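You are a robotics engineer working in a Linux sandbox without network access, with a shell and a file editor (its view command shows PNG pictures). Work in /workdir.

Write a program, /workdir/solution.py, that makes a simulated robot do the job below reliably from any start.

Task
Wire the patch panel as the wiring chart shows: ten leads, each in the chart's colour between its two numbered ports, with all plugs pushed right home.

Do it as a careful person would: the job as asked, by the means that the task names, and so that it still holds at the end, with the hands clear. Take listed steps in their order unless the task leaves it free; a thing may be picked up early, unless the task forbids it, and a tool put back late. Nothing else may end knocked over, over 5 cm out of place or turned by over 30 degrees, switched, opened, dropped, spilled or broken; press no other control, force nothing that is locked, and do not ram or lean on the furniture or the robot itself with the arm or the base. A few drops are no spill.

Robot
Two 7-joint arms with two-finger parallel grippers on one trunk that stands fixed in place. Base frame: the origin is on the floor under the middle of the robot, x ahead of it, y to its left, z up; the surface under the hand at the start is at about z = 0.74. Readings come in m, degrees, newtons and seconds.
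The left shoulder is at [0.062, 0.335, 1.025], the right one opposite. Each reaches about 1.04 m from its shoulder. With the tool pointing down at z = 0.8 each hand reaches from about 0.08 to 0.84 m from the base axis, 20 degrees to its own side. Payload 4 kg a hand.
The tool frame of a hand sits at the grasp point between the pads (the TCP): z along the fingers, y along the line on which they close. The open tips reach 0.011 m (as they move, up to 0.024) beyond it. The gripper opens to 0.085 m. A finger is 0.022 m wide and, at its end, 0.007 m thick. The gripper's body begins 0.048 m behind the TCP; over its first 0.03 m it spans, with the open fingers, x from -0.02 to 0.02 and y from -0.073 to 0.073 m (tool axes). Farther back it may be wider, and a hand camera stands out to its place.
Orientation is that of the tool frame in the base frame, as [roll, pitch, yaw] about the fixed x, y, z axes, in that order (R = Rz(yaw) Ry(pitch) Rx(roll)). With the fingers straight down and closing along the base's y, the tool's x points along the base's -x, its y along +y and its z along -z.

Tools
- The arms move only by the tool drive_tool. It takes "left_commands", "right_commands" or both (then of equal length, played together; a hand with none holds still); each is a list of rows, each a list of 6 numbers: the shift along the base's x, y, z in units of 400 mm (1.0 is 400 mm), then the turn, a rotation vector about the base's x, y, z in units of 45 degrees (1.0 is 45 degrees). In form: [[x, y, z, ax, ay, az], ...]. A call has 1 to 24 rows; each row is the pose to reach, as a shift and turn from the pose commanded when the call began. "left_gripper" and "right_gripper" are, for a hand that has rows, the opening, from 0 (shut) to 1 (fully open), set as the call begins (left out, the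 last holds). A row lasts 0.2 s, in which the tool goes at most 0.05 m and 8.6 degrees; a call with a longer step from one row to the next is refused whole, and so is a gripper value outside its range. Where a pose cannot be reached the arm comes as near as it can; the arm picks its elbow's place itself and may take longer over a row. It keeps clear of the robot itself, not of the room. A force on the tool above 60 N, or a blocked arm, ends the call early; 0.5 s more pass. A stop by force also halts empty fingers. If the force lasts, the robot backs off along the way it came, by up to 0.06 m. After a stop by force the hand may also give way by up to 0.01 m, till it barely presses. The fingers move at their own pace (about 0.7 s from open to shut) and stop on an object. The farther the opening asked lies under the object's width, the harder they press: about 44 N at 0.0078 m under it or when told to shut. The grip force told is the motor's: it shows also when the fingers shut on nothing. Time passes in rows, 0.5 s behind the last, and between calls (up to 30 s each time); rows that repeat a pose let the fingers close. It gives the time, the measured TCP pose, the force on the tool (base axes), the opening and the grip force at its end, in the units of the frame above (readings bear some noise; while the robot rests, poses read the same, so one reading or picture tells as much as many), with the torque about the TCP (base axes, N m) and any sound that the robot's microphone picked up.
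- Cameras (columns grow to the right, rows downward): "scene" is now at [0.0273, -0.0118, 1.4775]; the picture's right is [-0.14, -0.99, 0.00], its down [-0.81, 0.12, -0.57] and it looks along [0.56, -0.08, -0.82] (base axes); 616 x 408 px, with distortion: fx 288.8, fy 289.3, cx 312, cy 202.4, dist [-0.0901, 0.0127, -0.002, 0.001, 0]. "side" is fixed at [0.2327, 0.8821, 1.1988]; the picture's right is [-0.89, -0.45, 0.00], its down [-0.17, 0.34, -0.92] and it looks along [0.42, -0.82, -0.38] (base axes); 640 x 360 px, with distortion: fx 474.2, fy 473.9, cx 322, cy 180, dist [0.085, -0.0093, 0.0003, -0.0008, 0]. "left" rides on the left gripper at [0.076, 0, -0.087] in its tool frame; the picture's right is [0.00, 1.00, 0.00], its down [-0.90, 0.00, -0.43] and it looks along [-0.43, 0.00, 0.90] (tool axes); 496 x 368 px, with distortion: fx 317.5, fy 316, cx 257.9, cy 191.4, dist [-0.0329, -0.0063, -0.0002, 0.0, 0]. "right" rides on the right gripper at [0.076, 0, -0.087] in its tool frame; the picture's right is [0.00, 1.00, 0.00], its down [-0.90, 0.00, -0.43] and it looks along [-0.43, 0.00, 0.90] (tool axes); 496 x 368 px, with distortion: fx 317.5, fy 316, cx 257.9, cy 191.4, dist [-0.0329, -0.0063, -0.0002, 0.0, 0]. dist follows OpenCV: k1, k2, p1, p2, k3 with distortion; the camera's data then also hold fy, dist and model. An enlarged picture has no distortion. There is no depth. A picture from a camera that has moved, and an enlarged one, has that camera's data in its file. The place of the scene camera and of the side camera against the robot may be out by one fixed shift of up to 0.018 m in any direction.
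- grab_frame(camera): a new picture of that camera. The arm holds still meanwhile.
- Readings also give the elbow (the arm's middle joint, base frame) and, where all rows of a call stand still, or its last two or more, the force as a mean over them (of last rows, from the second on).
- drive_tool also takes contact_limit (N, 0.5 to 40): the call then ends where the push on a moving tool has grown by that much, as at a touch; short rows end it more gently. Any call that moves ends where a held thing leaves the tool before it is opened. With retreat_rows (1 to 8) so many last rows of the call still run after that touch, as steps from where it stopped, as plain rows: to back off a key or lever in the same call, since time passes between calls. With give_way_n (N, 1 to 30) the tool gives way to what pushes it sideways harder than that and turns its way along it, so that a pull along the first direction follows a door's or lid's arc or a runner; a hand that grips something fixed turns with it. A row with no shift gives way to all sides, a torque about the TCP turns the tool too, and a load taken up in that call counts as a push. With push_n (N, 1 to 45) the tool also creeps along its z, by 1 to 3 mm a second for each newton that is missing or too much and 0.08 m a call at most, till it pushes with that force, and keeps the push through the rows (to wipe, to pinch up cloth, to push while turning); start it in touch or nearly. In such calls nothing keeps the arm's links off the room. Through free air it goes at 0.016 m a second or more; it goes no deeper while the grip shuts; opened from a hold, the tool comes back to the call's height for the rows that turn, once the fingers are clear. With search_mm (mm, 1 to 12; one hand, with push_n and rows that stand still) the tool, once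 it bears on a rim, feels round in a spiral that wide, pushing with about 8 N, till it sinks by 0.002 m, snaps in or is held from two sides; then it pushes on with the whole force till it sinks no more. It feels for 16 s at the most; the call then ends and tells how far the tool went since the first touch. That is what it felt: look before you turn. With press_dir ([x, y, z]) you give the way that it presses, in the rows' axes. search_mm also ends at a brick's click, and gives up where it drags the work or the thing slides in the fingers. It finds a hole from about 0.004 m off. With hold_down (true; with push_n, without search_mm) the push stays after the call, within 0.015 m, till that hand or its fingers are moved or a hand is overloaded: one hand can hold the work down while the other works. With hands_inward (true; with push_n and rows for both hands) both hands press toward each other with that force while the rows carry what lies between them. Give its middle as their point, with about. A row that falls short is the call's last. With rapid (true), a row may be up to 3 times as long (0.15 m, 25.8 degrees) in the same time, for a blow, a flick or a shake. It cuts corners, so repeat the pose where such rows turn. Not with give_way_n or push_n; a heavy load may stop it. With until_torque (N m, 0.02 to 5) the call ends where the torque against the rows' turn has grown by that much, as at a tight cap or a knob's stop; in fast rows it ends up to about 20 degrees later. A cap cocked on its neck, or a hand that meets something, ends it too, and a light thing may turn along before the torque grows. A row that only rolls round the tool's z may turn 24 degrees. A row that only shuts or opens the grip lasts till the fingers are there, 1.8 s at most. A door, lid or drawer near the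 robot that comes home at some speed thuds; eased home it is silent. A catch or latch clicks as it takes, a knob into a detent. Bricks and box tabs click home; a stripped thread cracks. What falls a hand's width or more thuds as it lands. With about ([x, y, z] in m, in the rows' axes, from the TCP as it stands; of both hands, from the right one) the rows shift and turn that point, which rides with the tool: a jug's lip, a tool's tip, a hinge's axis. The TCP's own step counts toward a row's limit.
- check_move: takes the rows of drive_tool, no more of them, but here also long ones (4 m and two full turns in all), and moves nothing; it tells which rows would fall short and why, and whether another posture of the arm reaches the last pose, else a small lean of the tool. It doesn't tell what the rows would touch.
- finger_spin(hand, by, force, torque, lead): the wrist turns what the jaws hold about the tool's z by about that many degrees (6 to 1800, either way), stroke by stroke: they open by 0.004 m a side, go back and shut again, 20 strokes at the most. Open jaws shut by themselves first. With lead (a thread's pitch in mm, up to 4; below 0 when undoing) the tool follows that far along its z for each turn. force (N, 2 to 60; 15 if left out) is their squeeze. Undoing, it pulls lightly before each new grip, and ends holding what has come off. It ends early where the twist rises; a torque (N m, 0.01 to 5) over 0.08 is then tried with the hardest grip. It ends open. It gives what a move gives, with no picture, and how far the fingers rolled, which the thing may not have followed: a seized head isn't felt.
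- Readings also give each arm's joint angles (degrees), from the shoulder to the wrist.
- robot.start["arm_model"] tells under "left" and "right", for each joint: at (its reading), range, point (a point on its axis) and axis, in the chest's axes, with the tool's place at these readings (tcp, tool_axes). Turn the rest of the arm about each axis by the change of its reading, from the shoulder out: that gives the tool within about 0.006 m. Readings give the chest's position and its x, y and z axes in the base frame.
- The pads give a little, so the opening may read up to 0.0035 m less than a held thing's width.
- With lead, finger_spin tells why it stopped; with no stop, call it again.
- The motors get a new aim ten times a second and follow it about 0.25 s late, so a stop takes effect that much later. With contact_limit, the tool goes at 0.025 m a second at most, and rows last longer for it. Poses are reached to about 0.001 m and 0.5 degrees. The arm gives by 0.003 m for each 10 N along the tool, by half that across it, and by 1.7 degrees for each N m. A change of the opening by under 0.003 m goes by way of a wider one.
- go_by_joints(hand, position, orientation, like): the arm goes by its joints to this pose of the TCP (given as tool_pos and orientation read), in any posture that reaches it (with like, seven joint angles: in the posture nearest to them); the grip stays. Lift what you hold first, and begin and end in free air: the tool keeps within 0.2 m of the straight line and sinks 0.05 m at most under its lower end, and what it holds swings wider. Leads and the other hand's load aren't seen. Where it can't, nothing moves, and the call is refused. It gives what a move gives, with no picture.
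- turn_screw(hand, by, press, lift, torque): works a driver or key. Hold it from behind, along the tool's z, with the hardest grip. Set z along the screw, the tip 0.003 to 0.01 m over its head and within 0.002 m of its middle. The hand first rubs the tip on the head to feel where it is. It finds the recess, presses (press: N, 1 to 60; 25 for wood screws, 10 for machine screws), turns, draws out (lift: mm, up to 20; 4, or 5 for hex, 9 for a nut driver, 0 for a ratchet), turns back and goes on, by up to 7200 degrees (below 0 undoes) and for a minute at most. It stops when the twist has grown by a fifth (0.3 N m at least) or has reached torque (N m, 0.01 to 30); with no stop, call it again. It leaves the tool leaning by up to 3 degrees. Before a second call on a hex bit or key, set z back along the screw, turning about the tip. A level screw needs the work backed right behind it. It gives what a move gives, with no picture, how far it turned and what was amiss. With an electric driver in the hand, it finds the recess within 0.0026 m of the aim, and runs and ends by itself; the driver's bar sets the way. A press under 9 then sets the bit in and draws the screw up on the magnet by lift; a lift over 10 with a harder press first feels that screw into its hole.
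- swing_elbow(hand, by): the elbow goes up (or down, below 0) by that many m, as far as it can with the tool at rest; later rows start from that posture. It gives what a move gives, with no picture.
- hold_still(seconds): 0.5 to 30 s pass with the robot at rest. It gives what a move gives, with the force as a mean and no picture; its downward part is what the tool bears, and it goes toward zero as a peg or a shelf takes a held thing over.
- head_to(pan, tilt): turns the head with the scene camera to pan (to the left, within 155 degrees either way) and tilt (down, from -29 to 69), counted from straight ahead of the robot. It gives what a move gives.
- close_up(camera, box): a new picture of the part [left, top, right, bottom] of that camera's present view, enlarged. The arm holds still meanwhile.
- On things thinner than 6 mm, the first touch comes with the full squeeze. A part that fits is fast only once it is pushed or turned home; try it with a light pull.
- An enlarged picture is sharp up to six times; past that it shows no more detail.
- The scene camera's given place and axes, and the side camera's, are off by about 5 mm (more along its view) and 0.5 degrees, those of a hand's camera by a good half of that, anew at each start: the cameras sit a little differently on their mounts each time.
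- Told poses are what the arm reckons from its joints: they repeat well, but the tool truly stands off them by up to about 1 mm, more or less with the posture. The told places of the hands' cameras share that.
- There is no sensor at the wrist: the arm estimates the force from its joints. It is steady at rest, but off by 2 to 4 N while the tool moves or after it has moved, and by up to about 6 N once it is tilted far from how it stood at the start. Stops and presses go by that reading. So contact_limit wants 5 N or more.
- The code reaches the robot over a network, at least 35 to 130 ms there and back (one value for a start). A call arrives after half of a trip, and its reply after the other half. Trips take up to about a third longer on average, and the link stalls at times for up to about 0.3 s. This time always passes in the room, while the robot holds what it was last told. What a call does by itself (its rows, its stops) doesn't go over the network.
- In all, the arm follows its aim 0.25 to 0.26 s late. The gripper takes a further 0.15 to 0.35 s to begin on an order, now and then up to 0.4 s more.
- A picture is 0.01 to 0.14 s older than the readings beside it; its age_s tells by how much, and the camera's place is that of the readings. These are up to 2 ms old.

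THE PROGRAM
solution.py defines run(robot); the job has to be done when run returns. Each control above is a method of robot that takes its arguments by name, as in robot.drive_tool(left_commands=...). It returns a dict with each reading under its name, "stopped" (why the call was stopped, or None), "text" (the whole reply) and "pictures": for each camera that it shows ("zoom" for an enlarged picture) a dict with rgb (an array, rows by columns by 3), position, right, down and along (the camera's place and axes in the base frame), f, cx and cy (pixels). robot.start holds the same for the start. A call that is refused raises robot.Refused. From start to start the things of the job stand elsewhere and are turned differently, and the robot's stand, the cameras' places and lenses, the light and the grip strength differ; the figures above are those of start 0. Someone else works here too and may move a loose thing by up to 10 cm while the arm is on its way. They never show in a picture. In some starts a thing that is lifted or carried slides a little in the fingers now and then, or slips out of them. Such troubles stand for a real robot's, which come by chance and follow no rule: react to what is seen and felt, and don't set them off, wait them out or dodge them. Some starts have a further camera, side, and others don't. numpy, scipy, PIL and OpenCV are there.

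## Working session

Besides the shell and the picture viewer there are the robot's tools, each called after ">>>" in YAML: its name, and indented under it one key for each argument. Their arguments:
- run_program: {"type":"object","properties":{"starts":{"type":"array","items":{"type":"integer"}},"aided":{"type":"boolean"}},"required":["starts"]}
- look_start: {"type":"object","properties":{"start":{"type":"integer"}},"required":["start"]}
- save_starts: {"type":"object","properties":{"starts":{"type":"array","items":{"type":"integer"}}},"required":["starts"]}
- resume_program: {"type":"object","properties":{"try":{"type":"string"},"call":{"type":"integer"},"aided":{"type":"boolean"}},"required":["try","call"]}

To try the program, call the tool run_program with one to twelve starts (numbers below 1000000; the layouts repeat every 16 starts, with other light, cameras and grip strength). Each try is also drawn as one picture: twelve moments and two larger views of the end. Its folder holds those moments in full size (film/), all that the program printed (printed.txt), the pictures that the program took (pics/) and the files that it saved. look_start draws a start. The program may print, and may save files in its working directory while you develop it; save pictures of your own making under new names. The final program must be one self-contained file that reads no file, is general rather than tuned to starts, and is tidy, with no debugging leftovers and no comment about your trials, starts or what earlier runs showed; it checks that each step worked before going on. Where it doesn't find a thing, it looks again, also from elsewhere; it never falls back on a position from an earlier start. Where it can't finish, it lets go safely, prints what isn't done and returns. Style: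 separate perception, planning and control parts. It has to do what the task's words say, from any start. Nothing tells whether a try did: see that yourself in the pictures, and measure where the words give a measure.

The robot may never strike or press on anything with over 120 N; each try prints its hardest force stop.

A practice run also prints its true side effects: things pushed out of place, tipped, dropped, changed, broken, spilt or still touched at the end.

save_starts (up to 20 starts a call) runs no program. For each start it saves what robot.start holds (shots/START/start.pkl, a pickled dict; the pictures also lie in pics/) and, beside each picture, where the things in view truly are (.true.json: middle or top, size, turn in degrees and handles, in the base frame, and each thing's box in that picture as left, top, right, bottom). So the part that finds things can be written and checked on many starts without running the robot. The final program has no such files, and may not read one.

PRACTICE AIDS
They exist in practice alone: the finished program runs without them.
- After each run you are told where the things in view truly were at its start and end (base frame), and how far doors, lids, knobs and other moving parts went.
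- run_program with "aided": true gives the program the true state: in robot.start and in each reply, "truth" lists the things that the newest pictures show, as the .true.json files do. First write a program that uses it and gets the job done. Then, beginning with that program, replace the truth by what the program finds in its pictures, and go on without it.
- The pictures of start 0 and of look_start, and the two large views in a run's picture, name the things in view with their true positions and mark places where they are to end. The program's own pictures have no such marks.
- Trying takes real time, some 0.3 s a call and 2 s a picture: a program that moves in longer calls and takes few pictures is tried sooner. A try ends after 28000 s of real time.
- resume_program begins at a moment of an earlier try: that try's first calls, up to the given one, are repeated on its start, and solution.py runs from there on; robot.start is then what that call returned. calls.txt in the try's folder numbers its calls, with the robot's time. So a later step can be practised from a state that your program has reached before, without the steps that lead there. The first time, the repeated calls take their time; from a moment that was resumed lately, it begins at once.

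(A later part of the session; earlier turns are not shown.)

```bash
cd /workdir; ls; wc -l src/* dev/*; cat dev/build.sh; cat src/p1_head.py src/p2_view.py
```

```text
__pycache__
dev
pics
runs
shots
solution.py
src
start0
viz
   166 src/p1_head.py
   197 src/p2_view.py
   255 src/p3_plugs.py
   263 src/p5_plan.py
   581 src/p7_control.py
    36 dev/ba.py
   105 dev/base.py
     6 dev/build.sh
     1 dev/cfg.json
    14 dev/e1.py
    28 dev/e2.py
    20 dev/e3.py
    20 dev/e4.py
    31 dev/e5.py
    26 dev/e6.py
    33 dev/e7.py
    28 dev/e8.py
     4 dev/ed.py
    10 dev/fits.py
    40 dev/fk.py
    33 dev/ikid.py
    39 dev/kin.py
    33 dev/lib.py
     2 dev/mk.sh
    13 dev/mont.py
     3 dev/sum.sh
    15 dev/t1.py
    27 dev/t2.py
    18 dev/t3.py
     8 dev/t4.py
    99 dev/wrap.py
  2154 total
#!/bin/bash
# build.sh '<json cfg>'  -> dev build ; build.sh final -> clean build
cd /workdir
if [ "$1" = final ]; then cat src/p[1-8]_*.py | grep -v '^ *note(' > solution.py
else echo "$1" > dev/cfg.json; cat src/p[1-8]_*.py dev/wrap.py > solution.py; fi
python3 -m py_compile solution.py && wc -l solution.py
"""Wire the patch panel as its wiring chart shows.

The program has three parts.
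  Perception: finds the panel, reads the chart, calibrates the hand cameras on the sockets,
              and measures plugs on the table, in the fingers and in their sockets.
  Planning:   orders the links and chooses views, grasps, arm postures and carrying paths.
  Control:    moves the arms, checks every step and repeats the steps that failed.

Lengths are in metres and angles in degrees, in the robot's base frame.
"""
from contextlib import suppress
from dataclasses import dataclass

import cv2
import numpy as np
from scipy.optimize import least_squares
from scipy.spatial.transform import Rotation

UP = np.array([0.0, 0.0, 1.0])
SIDES = {"left": 1, "right": -1}
TABLE_Z = 0.74

# The panel: two rows of ports, numbered from the robot's left.
FIXTURE, TESTER = 0, 1
ROW_NAMES = ("FIXTURE", "TESTER")
PORTS = 12
LEADS = 10
PORT_PITCH = 0.032
ROW_GAP = 0.09
SOCKET_RADIUS = 0.007
PANEL_DEPTH, PANEL_WIDTH, PANEL_HEIGHT = 0.16, 0.41, 0.045
CHART_LEAN = 75.0

# A plug: pin, body and strain relief, and the cable behind them.
PIN_LENGTH, PIN_RADIUS = 0.014, 0.002
BODY_LENGTH, BODY_RADIUS, RIM_RADIUS = 0.028, 0.006, 0.0054
RELIEF_LENGTH, RELIEF_RADII = 0.010, (0.0042, 0.003)
CABLE_LENGTH = 0.25

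# The gripper, in its tool frame.
FULL_OPENING = 0.085
FINGER_REACH, FINGER_WIDTH, FINGER_THICKNESS = 0.0235, 0.022, 0.007
CAMERA_PLACE = np.array([0.076, 0.0, -0.087])
CAMERA_TILT = 25.5

# Lead colours as chroma: log(red / green), log(blue / green). Black is told by its darkness.
CHROMA = {"red": (0.90, -0.14), "green": (-0.70, -0.44), "blue": (-0.42, 0.55), "yellow": (0.13, -1.15)}
COLOURS = (*CHROMA, "black")


# ======================================================================================
# Geometry
# ======================================================================================

def unit(vector):
    return np.asarray(vector, float) / np.linalg.norm(vector)


def heading(azimuth, pitch=0.0):
    """The direction with this azimuth that points down by `pitch`."""
    azimuth, pitch = np.radians(azimuth), np.radians(pitch)
    return np.array([np.cos(azimuth) * np.cos(pitch), np.sin(azimuth) * np.cos(pitch), -np.sin(pitch)])


def wrapped(angle):
    return (angle + 180.0) % 360.0 - 180.0


def ramp(value, low, high):
    return np.clip((value - low) / (high - low), 0.0, 1.0)


def turn(axis, angle):
    return Rotation.from_rotvec(np.asarray(axis, float) * angle, degrees=True).as_matrix()


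def tool_frame(azimuth, pitch, bank=0.0):
    """Tool axes with the fingers along heading(azimuth, pitch), closing on a level line.

    Below a pitch of 90 the camera is on the hand's lower side. `bank` rolls the whole hand
    about the level direction of that azimuth."""
    z, x = heading(azimuth, pitch), heading(azimuth, pitch + 90.0)
    return turn(heading(azimuth), bank) @ np.column_stack([x, np.cross(z, x), z])


@dataclass
class Panel:
    """The middle of the panel's top face, and its turn."""
    centre: np.ndarray
    yaw: float

    @property
    def table_z(self):
        return self.centre[2] - PANEL_HEIGHT

    def point(self, ahead, left, up=0.0):
        return self.centre + heading(self.yaw) * ahead + heading(self.yaw + 90.0) * left + UP * up

    def local(self, points):
        return (np.asarray(points) - self.centre) @ turn(UP, self.yaw)

    def socket(self, row, port):
        return self.point((row - 0.5) * ROW_GAP, ((PORTS + 1) / 2 - port) * PORT_PITCH)

    def sockets(self):
        return np.array([self.socket(row, port) for row in (FIXTURE, TESTER) for port in range(1, PORTS + 1)])

    def covers(self, points, margin=0.0):
        local = np.abs(self.local(points))
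        return (local[..., 0] < PANEL_DEPTH / 2 + margin) & (local[..., 1] < PANEL_WIDTH / 2 + margin)

    def ground_z(self, point):
        """The height of the surface under a point."""
        return self.centre[2] if self.covers(point) else self.table_z


@dataclass
class Plug:
    """The middle of a plug's body and the direction in which its pin points."""
    colour: str
    centre: np.ndarray
    axis: np.ndarray
    score: float = 0.0

    @property
    def face(self):
        return self.centre + self.axis * BODY_LENGTH / 2

    @property
    def rear(self):
        return self.centre - self.axis * BODY_LENGTH / 2

    @property
    def tip(self):
        return self.face + self.axis * PIN_LENGTH

    @property
    def azimuth(self):
        return np.degrees(np.arctan2(self.axis[1], self.axis[0]))

    @property
    def pitch(self):
        return np.degrees(np.arcsin(-self.axis[2]))

    def lowest(self):
        """The height of its lowest point."""
        ends = self.centre[2] - abs(self.axis[2]) * BODY_LENGTH / 2
        return min(ends - BODY_RADIUS * np.hypot(*self.axis[:2]), self.tip[2] - PIN_RADIUS / 2)

    def moved(self, position, axes):
        return Plug(self.colour, position + axes @ self.centre, axes @ self.axis, self.score)

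    def seen_from(self, position, axes):
        return self.moved(-axes.T @ position, axes.T)


@dataclass(frozen=True)
class Link:
    """One line of the chart: its colour and its port in each row."""
    colour: str
    ports: tuple

    def __str__(self):
        return f"{self.colour} lead, TESTER {self.ports[TESTER]} to FIXTURE {self.ports[FIXTURE]}"


# ======================================================================================
# Perception
# ======================================================================================

class View:
    """A picture and its camera. `trim` corrects the camera's mounting: a shift and a turn."""

    def __init__(self, picture, trim=np.zeros(6)):
        self.picture = picture
        self.rgb = picture["rgb"]
        axes = np.column_stack([picture[name] for name in ("right", "down", "along")])
        self.origin = np.asarray(picture["position"]) + axes @ trim[:3]
        self.axes = axes @ Rotation.from_rotvec(trim[3:]).as_matrix()
        self.focal = np.array([picture["f"], picture.get("fy", picture["f"])])
        self.middle = np.array([picture["cx"], picture["cy"]])
        self.size = np.array(self.rgb.shape[1::-1])

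    def project(self, points):
        local = (np.asarray(points) - self.origin) @ self.axes
        depth = np.maximum(local[..., 2], 0.4 * np.linalg.norm(local, axis=-1))
        x, y = local[..., 0] / depth, local[..., 1] / depth
        if self.picture.get("dist") is not None:
            k1, k2, p1, p2, k3 = self.picture["dist"]
            r2 = x * x + y * y
            gain = 1 + r2 * (k1 + r2 * (k2 + r2 * k3))
            x, y = (x * gain + 2 * p1 * x * y + p2 * (r2 + 2 * x * x),
                    y * gain + 2 * p2 * x * y + p1 * (r2 + 2 * y * y))
        return np.stack([x, y], -1) * self.focal + self.middle

    def sample(self, points):
        """The colours at a grid of points, and which of the points are in the picture."""
        pixels = self.project(points).astype(np.float32)
        colours = cv2.remap(self.rgb.astype(np.float32), pixels, None, cv2.INTER_LINEAR,
                            borderMode=cv2.BORDER_REPLICATE)
        return colours, np.all((pixels >= 0) & (pixels <= self.size - 1), axis=-1)

    def ray(self, pixel):
        """The direction of a pixel of an enlarged picture, which has no distortion."""
        return self.axes @ np.append((pixel - self.middle) / self.focal, 1.0)

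    def scale_at(self, point):
        """Pixels to a metre at this point."""
        return self.focal[0] / ((point - self.origin) @ self.axes[:, 2])


def plane_grid(centre, down, right, height, width, step):
    """Points on a plane, as rows along `down` and columns along `right`."""
    rows, columns = (np.arange(-round(span / step / 2), round(span / step / 2) + 1) * step
                     for span in (height, width))
    return centre + rows[:, None, None] * down + columns[None, :, None] * right


def level_grid(centre, depth, width, step, yaw=0.0):
    """A level grid as the robot would draw it: ahead is up and left is left."""
    return plane_grid(centre, -heading(yaw), -heading(yaw + 90.0), depth, width, step)


def chroma_of(rgb):
    logs = np.log(np.asarray(rgb, np.float32) + 8.0)
    return np.stack([logs[..., 0] - logs[..., 1], logs[..., 2] - logs[..., 1]], -1)


def colour_mask(rgb, colour, ground=None):
    """How surely each pixel has a lead's colour, from 0 to 1. `ground` is the backdrop's brightness."""
    chroma = chroma_of(rgb)
    if colour == "black":
        value = rgb.max(-1).astype(np.float32)
        ground = np.percentile(value, 70) if ground is None else ground
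        return ramp(value / ground, 0.62, 0.42) * ramp(np.linalg.norm(chroma, axis=-1), 0.40, 0.25)
    pure = np.array(CHROMA[colour], np.float32)
    share = chroma @ pure / (pure @ pure)
    stray = np.abs(chroma @ np.array([pure[1], -pure[0]])) / (pure @ pure)
    return ramp(share, 0.33, 0.58) * ramp(stray / np.maximum(share, 0.1), 0.75, 0.55)


# ---- the panel ----------------------------------------------------------------------

def find_panel(view, around, spread, step):
    """The panel within `spread` of a point, by the pattern of its sockets; None if it isn't seen."""
    pattern = level_grid(np.zeros(3), ROW_GAP + 0.03, PORTS * PORT_PITCH, step)
    gaps = np.linalg.norm(pattern[:, :, None] - Panel(np.zeros(3), 0.0).sockets(), axis=-1).min(-1)
    template = ramp(gaps, SOCKET_RADIUS - step, SOCKET_RADIUS + step).astype(np.float32)
    around = np.array([around[0], around[1], TABLE_Z + PANEL_HEIGHT])
    best, panel = 0.55, None
    for yaw in np.arange(-20.0, 20.1, 1.0):
        grid = level_grid(around, ROW_GAP + 0.03 + 2 * spread[0], PORTS * PORT_PITCH + 2 * spread[1], step, yaw)
        grey = view.sample(grid)[0].mean(-1)
        _, score, _, (column, row) = cv2.minMaxLoc(cv2.matchTemplate(grey, template, cv2.TM_CCOEFF_NORMED))
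        if score > best:
            best, panel = score, Panel(grid[row + template.shape[0] // 2, column + template.shape[1] // 2], yaw)
    return panel


def socket_pixel(view, socket):
    """The pixel of the middle of the dark disc near `socket`; None if no whole disc is there."""
    step = 0.0002
    for _ in range(3):
        grid = level_grid(socket, 0.023, 0.023, step)
        colours, seen = view.sample(grid)
        if not seen.all():
            return None
        grey = colours.mean(-1)
        dark = (grey < np.percentile(grey, [10, 85]).mean()).astype(np.uint8)
        outlines = cv2.findContours(dark, cv2.RETR_EXTERNAL, cv2.CHAIN_APPROX_NONE)[0]
        if not outlines:
            return None
        outline = max(outlines, key=cv2.contourArea)
        moments = cv2.moments(outline)
        if moments["m00"] < 100:
            return None
        middle = np.array([moments["m10"], moments["m01"]]) / moments["m00"]
        socket = grid[0, 0] - step * np.array([middle[1], middle[0], 0.0])
    radii = np.linalg.norm(outline[:, 0] - middle, axis=1) * step
    if abs(radii.mean() - SOCKET_RADIUS) > 0.0008 or radii.std() > 0.0005:
        return None
    return view.project(socket)


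def calibrate(pictures, panel, trim):
    """Fits the panel's pose and a hand camera's mounting to the sockets in that camera's pictures.

    Returns both, and how many sockets each picture showed."""
    sightings = []
    for picture in pictures:
        view = View(picture, trim)
        pixels = {index: socket_pixel(view, socket) for index, socket in enumerate(panel.sockets())}
        indices = [index for index, pixel in pixels.items() if pixel is not None]
        sightings.append((picture, indices, np.array([pixels[index] for index in indices]).reshape(-1, 2)))

    def misfit(x):
        sockets = Panel(x[:3], np.degrees(x[3])).sockets()
        terms = [[(x[2] - TABLE_Z - PANEL_HEIGHT) / 0.001], x[4:7] / 0.003, x[7:10] / 0.005, x[10:] / 0.0004]
        for (picture, indices, pixels), arm_error in zip(sightings, x[10:].reshape(-1, 3)):
            errors = (View(picture, x[4:10]).project(sockets[indices] + arm_error) - pixels).ravel() / 0.2
            terms.append(errors / np.sqrt(np.sqrt(1 + (errors / 2) ** 2)))
        return np.concatenate(terms)

    guess = np.r_[panel.centre, np.radians(panel.yaw), trim, np.zeros(3 * len(pictures))]
    x = least_squares(misfit, guess, x_scale=0.001).x
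    return Panel(x[:3], np.degrees(x[3])), x[4:10], [len(indices) for _, indices, _ in sightings]


# ---- the chart ----------------------------------------------------------------------

def chart_plane(panel):
    """The middle of the chart that leans back behind the panel, and its downward direction."""
    down = -heading(panel.yaw, -CHART_LEAN)
    return panel.point(0.125, 0.0, -PANEL_HEIGHT) - down * 0.145, down


def dot_rows(dots):
    """The rows of twelve evenly spaced points among `dots`, from the top down."""
    rows = []
    for first in dots:
        for last in dots:
            span = last - first
            if span[0] < 220 or abs(span[1]) > 0.25 * span[0]:
                continue
            gaps = np.linalg.norm(np.linspace(first, last, PORTS)[:, None] - dots, axis=-1)
            if gaps.min(1).max() < 0.25 * span[0] / (PORTS - 1):
                rows.append(dots[gaps.argmin(1)])
    return sorted(rows, key=lambda row: row[:, 1].mean())


def read_chart(view, panel):
    """The chart's links; None unless the picture shows all of them beyond doubt."""
    middle, down = chart_plane(panel)
    rgb = view.sample(plane_grid(middle, down, -heading(panel.yaw + 90.0), 0.28, 0.5, 0.001))[0]
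    value = rgb.min(-1)
    paper = cv2.blur(cv2.morphologyEx(cv2.blur(value, (7, 7)), cv2.MORPH_CLOSE, np.ones((41, 41))), (21, 21))
    blank = (value > 0.82 * paper).astype(np.uint8)
    _, labels, stats, _ = cv2.connectedComponentsWithStats(blank, connectivity=4)
    ink = (blank == 0) | (stats[labels, cv2.CC_STAT_AREA] < 300)
    depth = cv2.distanceTransform(ink.astype(np.uint8), cv2.DIST_L2, cv2.DIST_MASK_PRECISE)
    count, _, _, dots = cv2.connectedComponentsWithStats((depth > 5.0).astype(np.uint8))
    rows = dot_rows(dots[1:count])
    if len(rows) != 2:
        return None
    masks = {colour: colour_mask(rgb, colour, paper) for colour in COLOURS}

    def along(mask, start, end):
        pixels = np.linspace(start, end, 40).astype(np.float32)[None]
        return cv2.remap(mask.astype(np.float32), pixels, None, cv2.INTER_LINEAR).mean()

    def colour_at(dot):
        shares = {colour: along(mask, dot - [3, 0], dot + [3, 0]) for colour, mask in masks.items()}
        return max(shares, key=shares.get) if max(shares.values()) > 0.5 else None

    tops, bottoms = ([(port, dot, colour_at(dot)) for port, dot in enumerate(row, 1)] for row in rows)
    links = []
    for port, dot, colour in tops:
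        ends = [(along(masks[colour], dot, end), other) for other, end, same in bottoms if colour and same == colour]
        if ends and max(ends)[0] > 0.6:
            links.append(Link(colour, (max(ends)[1], port)))
    return links if len(links) == len({link.ports[FIXTURE] for link in links}) == LEADS else None
```

```bash
cd /workdir; cat src/p3_plugs.py
```

```text
# ---- plugs --------------------------------------------------------------------------

def past_fingers(view, points):
    """Which points a hand camera sees above its own fingers."""
    local = (points - view.origin) @ view.axes
    return local[..., 1] < 0.125 * local[..., 2]


def behind_panel(view, points, panel):
    """Which points the panel hides or nearly hides."""
    rays = points - view.origin
    share = (panel.centre[2] - view.origin[2]) / rays[..., 2:]
    return panel.covers(view.origin + rays * share, 0.002) | panel.covers(points, 0.012)


def plug_template(azimuth):
    """A kernel, at a millimetre to the pixel, that answers to a lying plug with its cable behind it."""
    grid = level_grid(np.zeros(3), 0.06, 0.06, 0.001)
    ahead, aside = grid @ heading(azimuth), np.abs(grid @ heading(azimuth + 90.0))
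    half = BODY_LENGTH / 2
    parts = ((1.0, (np.abs(ahead) < half - 0.001) & (aside < 0.005)),
             (0.25, (ahead < -half) & (ahead > -half - 0.011) & (aside < 0.0025)),
             (-0.6, (np.abs(ahead) < half + 0.008) & (aside > 0.0075) & (aside < 0.0105)),
             (-0.5, (ahead > half + 0.004) & (ahead < half + 0.012) & (aside < 0.006)),
             (-0.3, (ahead < -half - 0.007) & (ahead > -half - 0.014) & (aside > 0.0045) & (aside < 0.0075)))
    return sum(weight * part / part.sum() for weight, part in parts).astype(np.float32)


class TableMap:
    """A hand camera's picture, laid flat at the height of plugs that lie on the table or the panel."""
    STEP = 0.001

    def __init__(self, view, panel, around, size, on_panel=False):
        height = (panel.centre[2] if on_panel else panel.table_z) + BODY_RADIUS
        self.grid = level_grid(np.array([around[0], around[1], height]), size[0], size[1], self.STEP)
        rgb, seen = view.sample(self.grid)
        seen &= past_fingers(view, self.grid)
        self.seen = seen & (panel.covers(self.grid) if on_panel else ~behind_panel(view, self.grid, panel))
        ground = np.percentile(rgb.max(-1)[self.seen], 70) if self.seen.any() else 255.0
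        self.masks = {colour: colour_mask(rgb, colour, ground).astype(np.float32) for colour in COLOURS}
        self.clutter = np.max(list(self.masks.values()), axis=0)
        self.surface = self.seen if on_panel else self.table_top(rgb)

    def table_top(self, rgb):
        """The hull of what has the commonest colour: that leaves out the floor and the table's edges."""
        top = np.zeros(self.seen.shape, np.uint8)
        bright = self.seen & (self.clutter < 0.1)
        if bright.any():
            chroma = cv2.blur(chroma_of(rgb), (3, 3))
            bare = bright & (np.linalg.norm(chroma - np.median(chroma[bright], axis=0), axis=-1) < 0.07)
            patches = cv2.findNonZero(cv2.morphologyEx(bare.astype(np.uint8), cv2.MORPH_OPEN, np.ones((9, 9))))
            if patches is not None:
                cv2.fillConvexPoly(top, cv2.convexHull(patches), 1)
        return top > 0

    def at(self, image, points, outside):
        """The values of one of the map's images at these points."""
        cells = np.round((self.grid[0, 0] - points)[..., :2] / self.STEP).astype(int)
        inside = np.all((cells >= 0) & (cells < image.shape), axis=-1)
        cells[~inside] = 0
        return np.where(inside & self.seen[cells[..., 0], cells[..., 1]], image[cells[..., 0], cells[..., 1]], outside)

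    def plugs(self, colour):
        """The plugs of this colour, the clearest first."""
        mask = np.where(self.seen, self.masks[colour], 0.4).astype(np.float32)
        azimuths = np.arange(-180.0, 180.0, 10.0)
        best, index = np.full(mask.shape, -1.0, np.float32), np.zeros(mask.shape, int)
        for k, azimuth in enumerate(azimuths):
            answer = cv2.filter2D(mask, -1, plug_template(azimuth), borderType=cv2.BORDER_CONSTANT)
            index[answer > best] = k
            best = np.maximum(best, answer)
        best[cv2.erode((self.seen & self.surface).astype(np.uint8), np.ones((11, 11)), borderValue=0) == 0] = 0.0
        best[cv2.blur(self.clutter * self.seen, (71, 71)) > 0.5] = 0.0
        plugs = []
        while best.max() > 0.68 and len(plugs) < 6:
            cell = np.unravel_index(best.argmax(), best.shape)
            plug = Plug(colour, self.grid[cell], heading(azimuths[index[cell]]), float(best[cell]))
            offsets = self.grid - plug.centre
            best[(np.abs(offsets @ plug.axis) < 0.03) & (np.abs(offsets @ np.cross(UP, plug.axis)) < 0.01)] = 0.0
            plugs.append(plug)
        return plugs


def outline_distance(view, pixels, plug, start, end, radii):
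    """Pixels' distances, in metres and negative inside, from the outline of a round part of a plug."""
    angles = np.linspace(0.0, 2 * np.pi, 24, endpoint=False)
    first = unit(np.cross(plug.axis, plug.centre - view.origin))
    ring = np.outer(np.cos(angles), first) + np.outer(np.sin(angles), np.cross(plug.axis, first))
    rims = [view.project(plug.centre + plug.axis * at + ring * radius) for at, radius in zip((start, end), radii)]
    sides = np.array([rims[1][0] - rims[0][0], rims[0][12] - rims[1][12]]) @ [[0, 1], [-1, 0]]
    sides /= np.linalg.norm(sides, axis=1, keepdims=True) + 1e-9
    normals = np.vstack([np.column_stack([np.cos(angles), np.sin(angles)]), sides, -sides])
    reach = (np.vstack(rims) @ normals.T).max(0)
    return (pixels @ normals.T - reach).max(1) / view.scale_at(plug.centre)


def plug_distance(view, pixels, plug):
    half = BODY_LENGTH / 2
    return np.minimum(outline_distance(view, pixels, plug, half, -half, (BODY_RADIUS, BODY_RADIUS)),
                      outline_distance(view, pixels, plug, -half, -half - RELIEF_LENGTH, RELIEF_RADII))


class Silhouette:
    """The pixels round a plug's supposed outline in one view, to compare other poses with."""

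    def __init__(self, view, plug, blur):
        self.view, self.blur = view, blur
        scale = view.scale_at(plug.centre)
        stride = max(1, int(0.6 * blur * scale))
        span = np.arange(-0.034 * scale, 0.034 * scale, stride)
        pixels = np.round(view.project(plug.centre) + np.stack(np.meshgrid(span, span), -1).reshape(-1, 2))
        pixels = pixels[np.all((pixels >= 0) & (pixels < view.size), axis=1)]
        half = BODY_LENGTH / 2
        cable = -half - RELIEF_LENGTH
        keep = np.abs(plug_distance(view, pixels, plug)) < 3 * blur + 0.0005
        keep &= outline_distance(view, pixels, plug, cable + 0.001, cable - 0.012, (0.0045, 0.009)) > 0
        if plug.colour == "black":
            pin = outline_distance(view, pixels, plug, half, half + PIN_LENGTH, (0.0025, 0.0025))
            keep &= (pin > 0) | (plug_distance(view, pixels, plug) < -0.0005)
        self.pixels = pixels[keep]
        columns, rows = self.pixels.astype(int).T
        mask = colour_mask(view.rgb, plug.colour).astype(np.float32)
        self.shares = cv2.GaussianBlur(mask, (0, 0), 0.5 * blur * scale)[rows, columns]
        self.weight = stride / scale / blur

    def misfit(self, plug):
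        inside = 0.5 - 0.5 * np.tanh(plug_distance(self.view, self.pixels, plug) / (0.6 * self.blur))
        return (inside - self.shares) * self.weight

    def agreement(self, plug):
        """Near 1 where the picture shows the plug's colour inside this outline and not outside it."""
        inside = plug_distance(self.view, self.pixels, plug) < 0
        if min(inside.sum(), (~inside).sum()) < 20:
            return 0.0
        return self.shares[inside].mean() - self.shares[~inside].mean()


def fit_plug(views, guess, panel):
    """The plug near `guess` whose outline best matches the views, searched from coarse to fine."""
    scales = np.array([0.001, 0.001, 0.001, 3.0, 3.0])

    def misfit(steps, start, shapes):
        x = start + (steps - 1.0) * scales
        plug = Plug(guess.colour, x[:3], heading(x[3], x[4]))
        gap = (plug.lowest() - panel.ground_z(start[:3])) / 0.001
        resting = [1.5 * gap if gap < 0 else 0.5 * np.arcsinh(3 * gap), x[4] / 200.0]
        return np.concatenate([shape.misfit(plug) for shape in shapes] + [resting])

    plug = guess
    for blur in (0.003, 0.0015, 0.0007, 0.0005):
        start = np.r_[plug.centre, plug.azimuth, plug.pitch]
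        shapes = [Silhouette(view, plug, blur) for view in views]
        steps = least_squares(misfit, np.ones(5), diff_step=0.02, max_nfev=15, args=(start, shapes)).x
        x = start + (steps - 1.0) * scales
        plug = Plug(guess.colour, x[:3], heading(x[3], x[4]))
    plug.score = min(Silhouette(view, plug, 0.0005).agreement(plug) for view in views)
    return plug


def nearest_plug(view, panel, guess):
    """The plug in a view that is most like `guess`, laid on the surface under it; None if there is none."""
    plugs = TableMap(view, panel, guess.centre, (0.16, 0.16), panel.covers(guess.centre)).plugs(guess.colour)
    return min(plugs, key=lambda plug: np.linalg.norm(plug.centre - guess.centre) - 0.01 * plug.axis @ guess.axis,
               default=None)


def measure_lying_plug(views, guess, panel):
    """A plug's pose from two views, given the place where the first shows it on its surface.

    It may lie flat, stand on its pin with the cable holding its rear up, or hang by the cable."""
    back = views[0].origin - guess.centre
    starts = [(0.0, 0.0), (0.009, 25.0)]
    other = nearest_plug(views[1], panel, guess)
    if other is not None:
        rays = np.column_stack([back / back[2], other.centre - views[1].origin])
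        rise = np.linalg.lstsq(rays, other.centre - guess.centre, rcond=None)[0][0]
        starts += [(np.clip(rise, -0.05, 0.06), pitch) for pitch in (10.0, 45.0)]
    fits = []
    for rise, pitch in starts:
        start = Plug(guess.colour, guess.centre + back * rise / back[2], heading(guess.azimuth, pitch))
        fits.append(fit_plug(views, start, panel))
        if fits[-1].score > 0.8:
            break
    return max(fits, key=lambda plug: plug.score)


def obstructed(views, grasp):
    """Whether a cable or another plug lies where the fingers would come down."""
    points = grasp.footprint()
    blocked = np.ones(len(points), bool)
    for view in views:
        rgb = view.sample(points[None])[0]
        ground = np.percentile(view.rgb.max(-1), 70)
        clutter = np.max([colour_mask(rgb, colour, ground)[0] for colour in COLOURS], axis=0) > 0.6
        blocked &= clutter & (plug_distance(view, view.project(points), grasp.plug) > 0.0015)
    return blocked.sum() > 4


def find_rim(view, centre, axis, radius, dark_inside, reach):
    """Finds the near side of a round edge, up to `reach` sideways and up or down from where it is expected.

    Returns the pixel of the circle's middle, and the edge's contrast."""
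    towards = unit(np.cross(axis, np.cross(view.origin - centre, axis)))
    angles = np.radians(np.linspace(-65.0, 65.0, 27))
    spokes = np.outer(np.cos(angles), towards) + np.outer(np.sin(angles), np.cross(axis, towards))
    scale = view.scale_at(centre)
    value = view.rgb.min(-1) if dark_inside else view.rgb.max(-1)
    light = np.log(cv2.GaussianBlur(value.astype(np.float32), (0, 0), 0.00012 * scale) + 8.0)
    shifts = np.stack(np.meshgrid(*(np.arange(-span, span, 0.0001) for span in reach)), -1).reshape(-1, 1, 2) * scale
    inner, outer = (cv2.remap(light, (view.project(centre + spokes * (radius + gap)) + shifts).astype(np.float32),
                              None, cv2.INTER_LINEAR, borderMode=cv2.BORDER_REPLICATE) for gap in (-0.0003, 0.0003))
    contrast = np.arcsinh((outer - inner if dark_inside else inner - outer) / 0.1).mean(1)
    return view.project(centre) + shifts[contrast.argmax(), 0], contrast.max()


def measure_held_plug(view, pose, expected):
    """The pose in the tool frame of the plug between the fingers, which may have slid from `expected`.

    Its front end is dark against the panel and its rear rim catches the light. The score is the
    contrast of the clearer of the two."""
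    def build(x):
        return Plug(expected.colour, expected.centre + x[:3], turn([0, 1, 0], x[3]) @ expected.axis).moved(*pose)

    def misfit(x, pixels, weights):
        errors = (view.project([build(x).face, build(x).rear]) - pixels) * weights[:, None]
        return np.r_[errors.ravel(), x[:3] / 0.004, x[3] / 8.0]

    x = np.zeros(4)
    for reach in (0.009, 0.003):
        plug = build(x)
        rims = [find_rim(view, end, plug.axis, RIM_RADIUS, dark, (0.002, reach))
                for end, dark in ((plug.face, True), (plug.rear, False))]
        pixels, contrasts = (np.array(column) for column in zip(*rims))
        x = least_squares(misfit, x, x_scale=[0.001, 0.001, 0.001, 1.0], args=(pixels, 0.5 * (contrasts > 1.2))).x
    held = build(x).seen_from(*pose)
    held.score = contrasts.max()
    return held


def seating_gap(view, colour, socket):
    """How far the plug in a socket stands above its seat; None if no plug of this colour stands there."""
    pixel, contrast = find_rim(view, socket, -UP, SOCKET_RADIUS, True, (0.003, 0.003))
    foot = view.origin + view.ray(pixel) * (socket - view.origin)[2] / view.ray(pixel)[2] if contrast > 1.5 else socket
    body = plane_grid(foot + UP * 0.022, -UP, view.axes[:, 0], 0.012, 0.006, 0.0005)
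    if colour_mask(view.sample(body)[0], colour, np.percentile(view.rgb.max(-1), 70)).mean() < 0.5:
        return None

    def rim_height(expected, reach):
        ray = view.ray(find_rim(view, foot + UP * expected, -UP, RIM_RADIUS, False, reach)[0])
        return (view.origin + ray * ((foot - view.origin)[:2] @ ray[:2]) / (ray[:2] @ ray[:2]) - foot)[2]

    gap = rim_height(BODY_LENGTH + 0.005, (0.002, 0.005)) - BODY_LENGTH
    # The lower edge tells more exactly, but a black plug's is lost against the socket.
    return gap if colour == "black" or gap > 0.004 else rim_height(0.002, (0.0005, 0.003))
```

```bash
cd /workdir; cat src/p5_plan.py
```

```text
# ======================================================================================
# Planning
# ======================================================================================

# A plug that is to be inserted is gripped with the fingers at a slant to its pin. The hand can
# then pick it off the table, and it leans to one side, clear of the panel, when the pin points down.
SLANT = 60.0
LEAN_AZIMUTH = 100.0
PICK_OPENING, RELEASE_OPENING = 0.028, 0.021
STRIP = -PANEL_DEPTH / 2 - 0.08

# Spheres round the hand, its camera and the wrist: x, y, z in the tool frame, and radius.
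HAND_SHAPE = np.array([
    [0.085, 0.0, -0.105, 0.027], [0.0, 0.045, -0.06, 0.02], [0.0, -0.045, -0.06, 0.02],
    [0.0, 0.026, -0.025, 0.014], [0.0, -0.026, -0.025, 0.014], [0.0, 0.0, -0.10, 0.045],
    [-0.04, 0.0, -0.12, 0.025], [0.06, 0.025, -0.16, 0.028], [0.06, -0.025, -0.16, 0.028],
    [0.0, 0.0, -0.16, 0.05], [0.0, 0.0, -0.23, 0.05], [0.0, 0.0, -0.31, 0.05]])


class Kinematics:
    """One arm as a shoulder, an elbow and a wrist, with the lengths of the robot's own model."""

    def __init__(self, start, hand):
        model = start["arm_model"][hand]
        shoulder, elbow, wrist, tcp = (np.array(point) for point in (*model["point"][1::2], model["tcp"]))
        self.shoulder = np.array(start["chest position"]) + shoulder @ np.array(start["chest axes"])
        self.upper, self.fore, self.hand = (np.linalg.norm(link) for link in (elbow - shoulder, wrist - elbow, tcp - wrist))
        self.limits = np.array(model["range"])
        self.side = SIDES[hand]

    def posture(self, pose):
        """Joint angles for a pose, clear of their limits and with the upper arm not upright; None if there are none."""
        options = [self.solve(pose, heading(90.0 * self.side, -up)) for up in (48.0, 40.0, 32.0, 58.0, 24.0, 70.0)]
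        return max((joints for joints in options if joints is not None), key=lambda q: min(q[1], 30.0), default=None)

    def solve(self, pose, elbow_way):
        def angle(first, second, about):
            return np.degrees(np.arctan2(np.cross(first, second) @ about, first @ second))

        fingers = pose[1][:, 2]
        reach = pose[0] - fingers * self.hand - self.shoulder
        distance, line = np.linalg.norm(reach), unit(reach)
        along = (self.upper ** 2 - self.fore ** 2 + distance ** 2) / (2 * distance)
        if distance > self.upper + self.fore - 0.015 or along >= self.upper:
            return None
        elbow = line * along + unit(elbow_way - line * (elbow_way @ line)) * np.sqrt(self.upper ** 2 - along ** 2)
        upper, fore = unit(elbow), unit(reach - elbow)
        lift, bend, nod = unit(np.cross(UP, upper)), unit(np.cross(upper, fore)), unit(np.cross(fore, fingers))
        joints = np.array([angle(heading(90.0), lift, -UP), angle(UP, upper, lift), angle(lift, bend, upper),
                           angle(upper, fore, bend), angle(bend, nod, fore), angle(fore, fingers, nod),
                           angle(nod, -pose[1][:, 1], fingers)])
        if abs(joints[4]) > 120.0:
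            joints[4:] = wrapped(joints[4:] * [1, -1, 1] + [180.0, 0.0, 180.0])
        joints[::2] *= self.side
        room = np.minimum(joints - self.limits[:, 0], self.limits[:, 1] - joints).min()
        return joints if room > 4.0 else None


def clearance(pose, panel, filled=()):
    """The room between the hand and the table, the panel, the chart and the inserted plugs."""
    centres, radii = panel.local(pose[0] + HAND_SHAPE[:, :3] @ pose[1].T), HAND_SHAPE[:, 3]

    def to_box(points, low, high):
        return np.linalg.norm(np.maximum(0.0, np.maximum(np.subtract(low, points), np.subtract(points, high))), axis=1)

    corner = np.array([PANEL_DEPTH / 2, PANEL_WIDTH / 2, 0.0])
    upright = centres - np.outer(centres[:, 2] + PANEL_HEIGHT, [1 / np.tan(np.radians(CHART_LEAN)), 0, 0])
    gaps = [centres[:, 2] + PANEL_HEIGHT, to_box(centres, -corner - UP, corner),
            to_box(upright, [0.10, -0.235, -1.0], [0.3, 0.235, 0.27])]
    for row, port in filled:
        foot = panel.local(panel.socket(row, port))
        gaps.append(to_box(centres, foot, foot + UP * (BODY_LENGTH + RELIEF_LENGTH)) - BODY_RADIUS)
    return (np.min(gaps, axis=0) - radii).min()


def plan_order(links):
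    """Which hand does which link, and in what order.

    The work goes from the middle of the panel outwards, so that each hand leans over empty ports."""
    links = sorted(links, key=lambda link: sum(link.ports))
    half = len(links) // 2
    left, right = [("left", link) for link in links[half - 1::-1]], [("right", link) for link in links[half:]]
    return left[:1] + right + left[1:]


def viewpoint(target, azimuth, pitch, distance, aside=0.0):
    """The pose from which the hand camera sees `target` above the fingers."""
    axes = tool_frame(azimuth, pitch)
    camera = target - heading(azimuth, pitch - CAMERA_TILT + 12.0) * distance + axes[:, 1] * aside
    return camera - axes @ CAMERA_PLACE, axes


@dataclass
class Grasp:
    """A plug, the pose in which the hand grips it, and where the plug then is in the tool frame."""
    plug: Plug
    pose: tuple

    @property
    def held(self):
        return self.plug.seen_from(*self.pose)

    def footprint(self):
        """Points that the lowest parts of the fingers sweep as they come down and close."""
        position, axes = self.pose
        edge = np.array([position + axes @ [x, 0.0, FINGER_REACH] for x in np.linspace(-0.5, 0.5, 23) * FINGER_WIDTH])
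        edge = edge[edge[:, 2] < edge[:, 2].min() + 0.0045]
        ahead, aside = heading(self.plug.azimuth), heading(self.plug.azimuth + 90.0)
        span = (edge - edge[0]) @ ahead
        offsets = np.arange(BODY_RADIUS + 0.0025, PICK_OPENING / 2 + FINGER_THICKNESS + 0.002, 0.001)
        points = np.array([edge[0] + ahead * a + aside * b for b in np.r_[-offsets, offsets]
                           for a in np.arange(span.min() - 0.003, span.max() + 0.003, 0.001)])
        points[:, 2] = edge[:, 2].min()
        return points


def plugging_grasp(plug):
    """The grasp for inserting. The body sticks out beyond the fingers, so that it can be pushed home."""
    axes = tool_frame(plug.azimuth, plug.pitch + SLANT)
    axis = axes.T @ plug.axis
    under = np.cross([0, 1, 0], axis)
    corner = np.array([FINGER_WIDTH / 2, 0.0, FINGER_REACH])
    face = axis * ((corner * [-1, 1, 1]) @ axis + 0.004) + under * (corner @ under - 0.0047)
    return Grasp(plug, (plug.face - axes @ face, axes))


def moving_grasps(plug, depth):
    """Grasps for shifting a plug, the steepest first. The fingers end `depth` below the plug's middle."""
    azimuth = plug.azimuth + (0.0 if abs(wrapped(plug.azimuth - 180.0)) < 110.0 else 180.0)
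    grasps = []
    for pitch in (90.0, 78.0, 102.0, 66.0, 114.0):
        axes = tool_frame(azimuth, pitch)
        lowest = axes @ [np.sign(90.0 - pitch) * FINGER_WIDTH / 2, 0.0, FINGER_REACH]
        back = heading(azimuth) * np.sign(90.0 - pitch) * 0.004
        grasps.append(Grasp(plug, (plug.centre - back - UP * depth - lowest, axes)))
    return grasps


def shifted_plugs(plug):
    """Places near a plug to which it can be drawn without pushing its cable, the nearest first."""
    ahead, aside = heading(plug.azimuth), heading(plug.azimuth + 90.0)
    shifts = [(a, b) for a in np.arange(0.0, 0.11, 0.01) for b in np.arange(-0.07, 0.071, 0.01) if np.hypot(a, b) > 0.015]
    return [Plug(plug.colour, plug.centre + ahead * a + aside * b, plug.axis)
            for a, b in sorted(shifts, key=lambda shift: np.hypot(*shift))]


def holding(held, tip, axes):
    """The pose with these axes that brings the held plug's tip to a point."""
    return tip - axes @ held.tip, axes


def raised(pose, height):
    return pose[0] + UP * height, pose[1]


def backed(pose, distance, height):
    """A pose drawn back along the fingers and raised."""
    return pose[0] - pose[1][:, 2] * distance + UP * height, pose[1]


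def lowest_finger(pose):
    """The height of the fingers' lowest corner."""
    return pose[0][2] + pose[1][2, 2] * FINGER_REACH - abs(pose[1][2, 0]) * FINGER_WIDTH / 2


def slant_of(held):
    return np.degrees(np.arctan2(-held.axis[0], held.axis[2]))


def lift_paths(pose, held, panel, side):
    """Ways to lift a lead and let it hang over the strip in front of the panel; the later need less reach."""
    left = np.clip(panel.local(pose[0])[1], -0.33, 0.33)
    for pitch in (85.0, 70.0):
        axes = tool_frame(np.degrees(np.arctan2(-pose[1][0, 1], pose[1][1, 1])), pitch)
        for shift in np.linspace(0.0, 0.2 * side - left, 5):
            yield [raised(pose, 0.03), (pose[0] + heading(panel.yaw + 90.0) * shift / 2 + UP * 0.16, axes),
                   holding(held, panel.point(STRIP, left + shift, 0.245), axes)]


def laying_path(held, panel, port, side):
    """Takes a hanging lead towards a TESTER socket so that its other plug comes to lie in front of the panel."""
    left = panel.local(panel.socket(TESTER, port))[1]
    stations = ((STRIP, 0.14, 0.245, 110.0, 85.0, 0.0), (STRIP + 0.005, 0.11, 0.215, 90.0, 115.0, 10.0),
                (STRIP + 0.01, 0.10, 0.185, 85.0, 145.0, 20.0), (STRIP + 0.05, 0.085, 0.115, 85.0, 150.0, 20.0),
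                (-0.035, 0.08, 0.055, 92.0, 150.0, 10.0))
    return [holding(held, panel.point(ahead, left + side * aside, up),
                    tool_frame(panel.yaw + side * azimuth, pitch, -side * bank))
            for ahead, aside, up, azimuth, pitch, bank in stations]


def closing_path(pose, held, panel, port, side):
    """Takes a lead's second plug from where it lies to the panel's front edge, turning its pin down."""
    left = panel.local(panel.socket(FIXTURE, port))[1]
    stations = ((-0.125, 0.04, 0.02, 120.0, 100.0), (-0.11, 0.025, 0.025, 102.0, 135.0))
    lift = 0.05 if panel.covers(pose[0], 0.02) else 0.025
    return [raised(pose, lift)] + [
        holding(held, panel.point(ahead, left + side * aside, up), tool_frame(panel.yaw + side * azimuth, pitch))
        for ahead, aside, up, azimuth, pitch in stations]


def entry_points(panel, row, port, side):
    """The way of a pin to a socket, from the place where the hold on the plug is checked.

    Finished leads arch sideways over the TESTER row. The plug comes in low from the free side,
    so that it pushes them aside and does not press one down onto the socket."""
    ahead, left, _ = panel.local(panel.socket(row, port))
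    stations = (((-0.045, 0.075, 0.022), (-0.012, 0.065, 0.007), (0.0, 0.03, 0.006)) if row == TESTER
                else ((-0.055, 0.015, 0.025), (0.0, 0.0, 0.014)))
    return [panel.point(ahead + a, left + side * b, up) for a, b, up in (*stations, (0.0, 0.0, 0.006))]


def upright(held, tip, panel, side):
    """The pose that points the held plug straight down, with its tip at a point."""
    pitch = 90.0 + np.clip(slant_of(held), SLANT - 20.0, SLANT + 6.0)
    return holding(held, tip, tool_frame(panel.yaw + side * LEAN_AZIMUTH, pitch))


def insertable(held, panel):
    """Whether a held plug can be set upright with enough of its pin below the fingers."""
    tip = np.zeros(3)
    return -23.0 < slant_of(held) - SLANT < 11.0 and lowest_finger(upright(held, tip, panel, 1)) > 0.009


def handy_paths(pose, held, panel, anchor, side):
    """Ways to lay a half-plugged lead's free plug where it is easy to take: in front of the panel and along it."""
    plug = held.moved(*pose)
    ahead, left, _ = panel.local(anchor)
    wanted = wrapped(panel.yaw + 110.0 * side - plug.azimuth)
    height = panel.centre[2] + 0.06 if panel.covers(plug.centre, 0.03) else plug.centre[2] + 0.025
    above = raised(pose, max(0.01, height - plug.centre[2]))
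    level = turn(np.cross(UP, heading(plug.azimuth)), np.clip(plug.pitch, 0.0, 20.0) - plug.pitch)
    for share in (1.0, 0.6, 0.3, 0.0):
        for axes in (turn(UP, wanted * share) @ level @ pose[1], turn(UP, wanted * share) @ pose[1]):
            centre = panel.point(-0.14, left + side * (0.05 if ahead > 0 else 0.13))
            goal = centre - axes @ held.centre, axes
            goal = raised(goal, panel.table_z + 0.001 - min(held.moved(*goal).lowest(), lowest_finger(goal)))
            yield [above, raised(goal, above[0][2] - goal[0][2]), goal]


def staging_path(held, panel, side):
    """Lays a hanging lead straight along the front of the panel, where either hand can take it."""
    facing = -np.sign(held.axis[0])
    final = facing * slant_of(held) - 90.0
    stations = ((-0.08, 0.235, 30.0), (-0.05, 0.18, 25.0), (0.03, 0.11, 12.0 + final / 2), (0.11, 0.02, final),
                (0.145, BODY_RADIUS - PANEL_HEIGHT + 0.004, final))
    poses = []
    for left, up, lean in stations:
        axes = tool_frame(panel.yaw + 90.0 * side * facing, 90.0 + lean * facing)
        poses.append((panel.point(STRIP, side * left, up) - axes @ held.centre, axes))
    return poses


def rows_through(start, poses, step, swing=7.0):
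    """Poses at small, even intervals along straight lines from `start` through `poses`."""
    rows = []
    for (first, first_axes), (last, last_axes) in zip([start] + poses, poses):
        rotation = Rotation.from_matrix(last_axes @ first_axes.T).as_rotvec(degrees=True)
        count = max(1, int(np.ceil(max(np.linalg.norm(last - first) / step, np.linalg.norm(rotation) / swing))))
        rows += [(first + (last - first) * k / count, turn(rotation, k / count) @ first_axes)
                 for k in range(1, count + 1)]
    return rows
```

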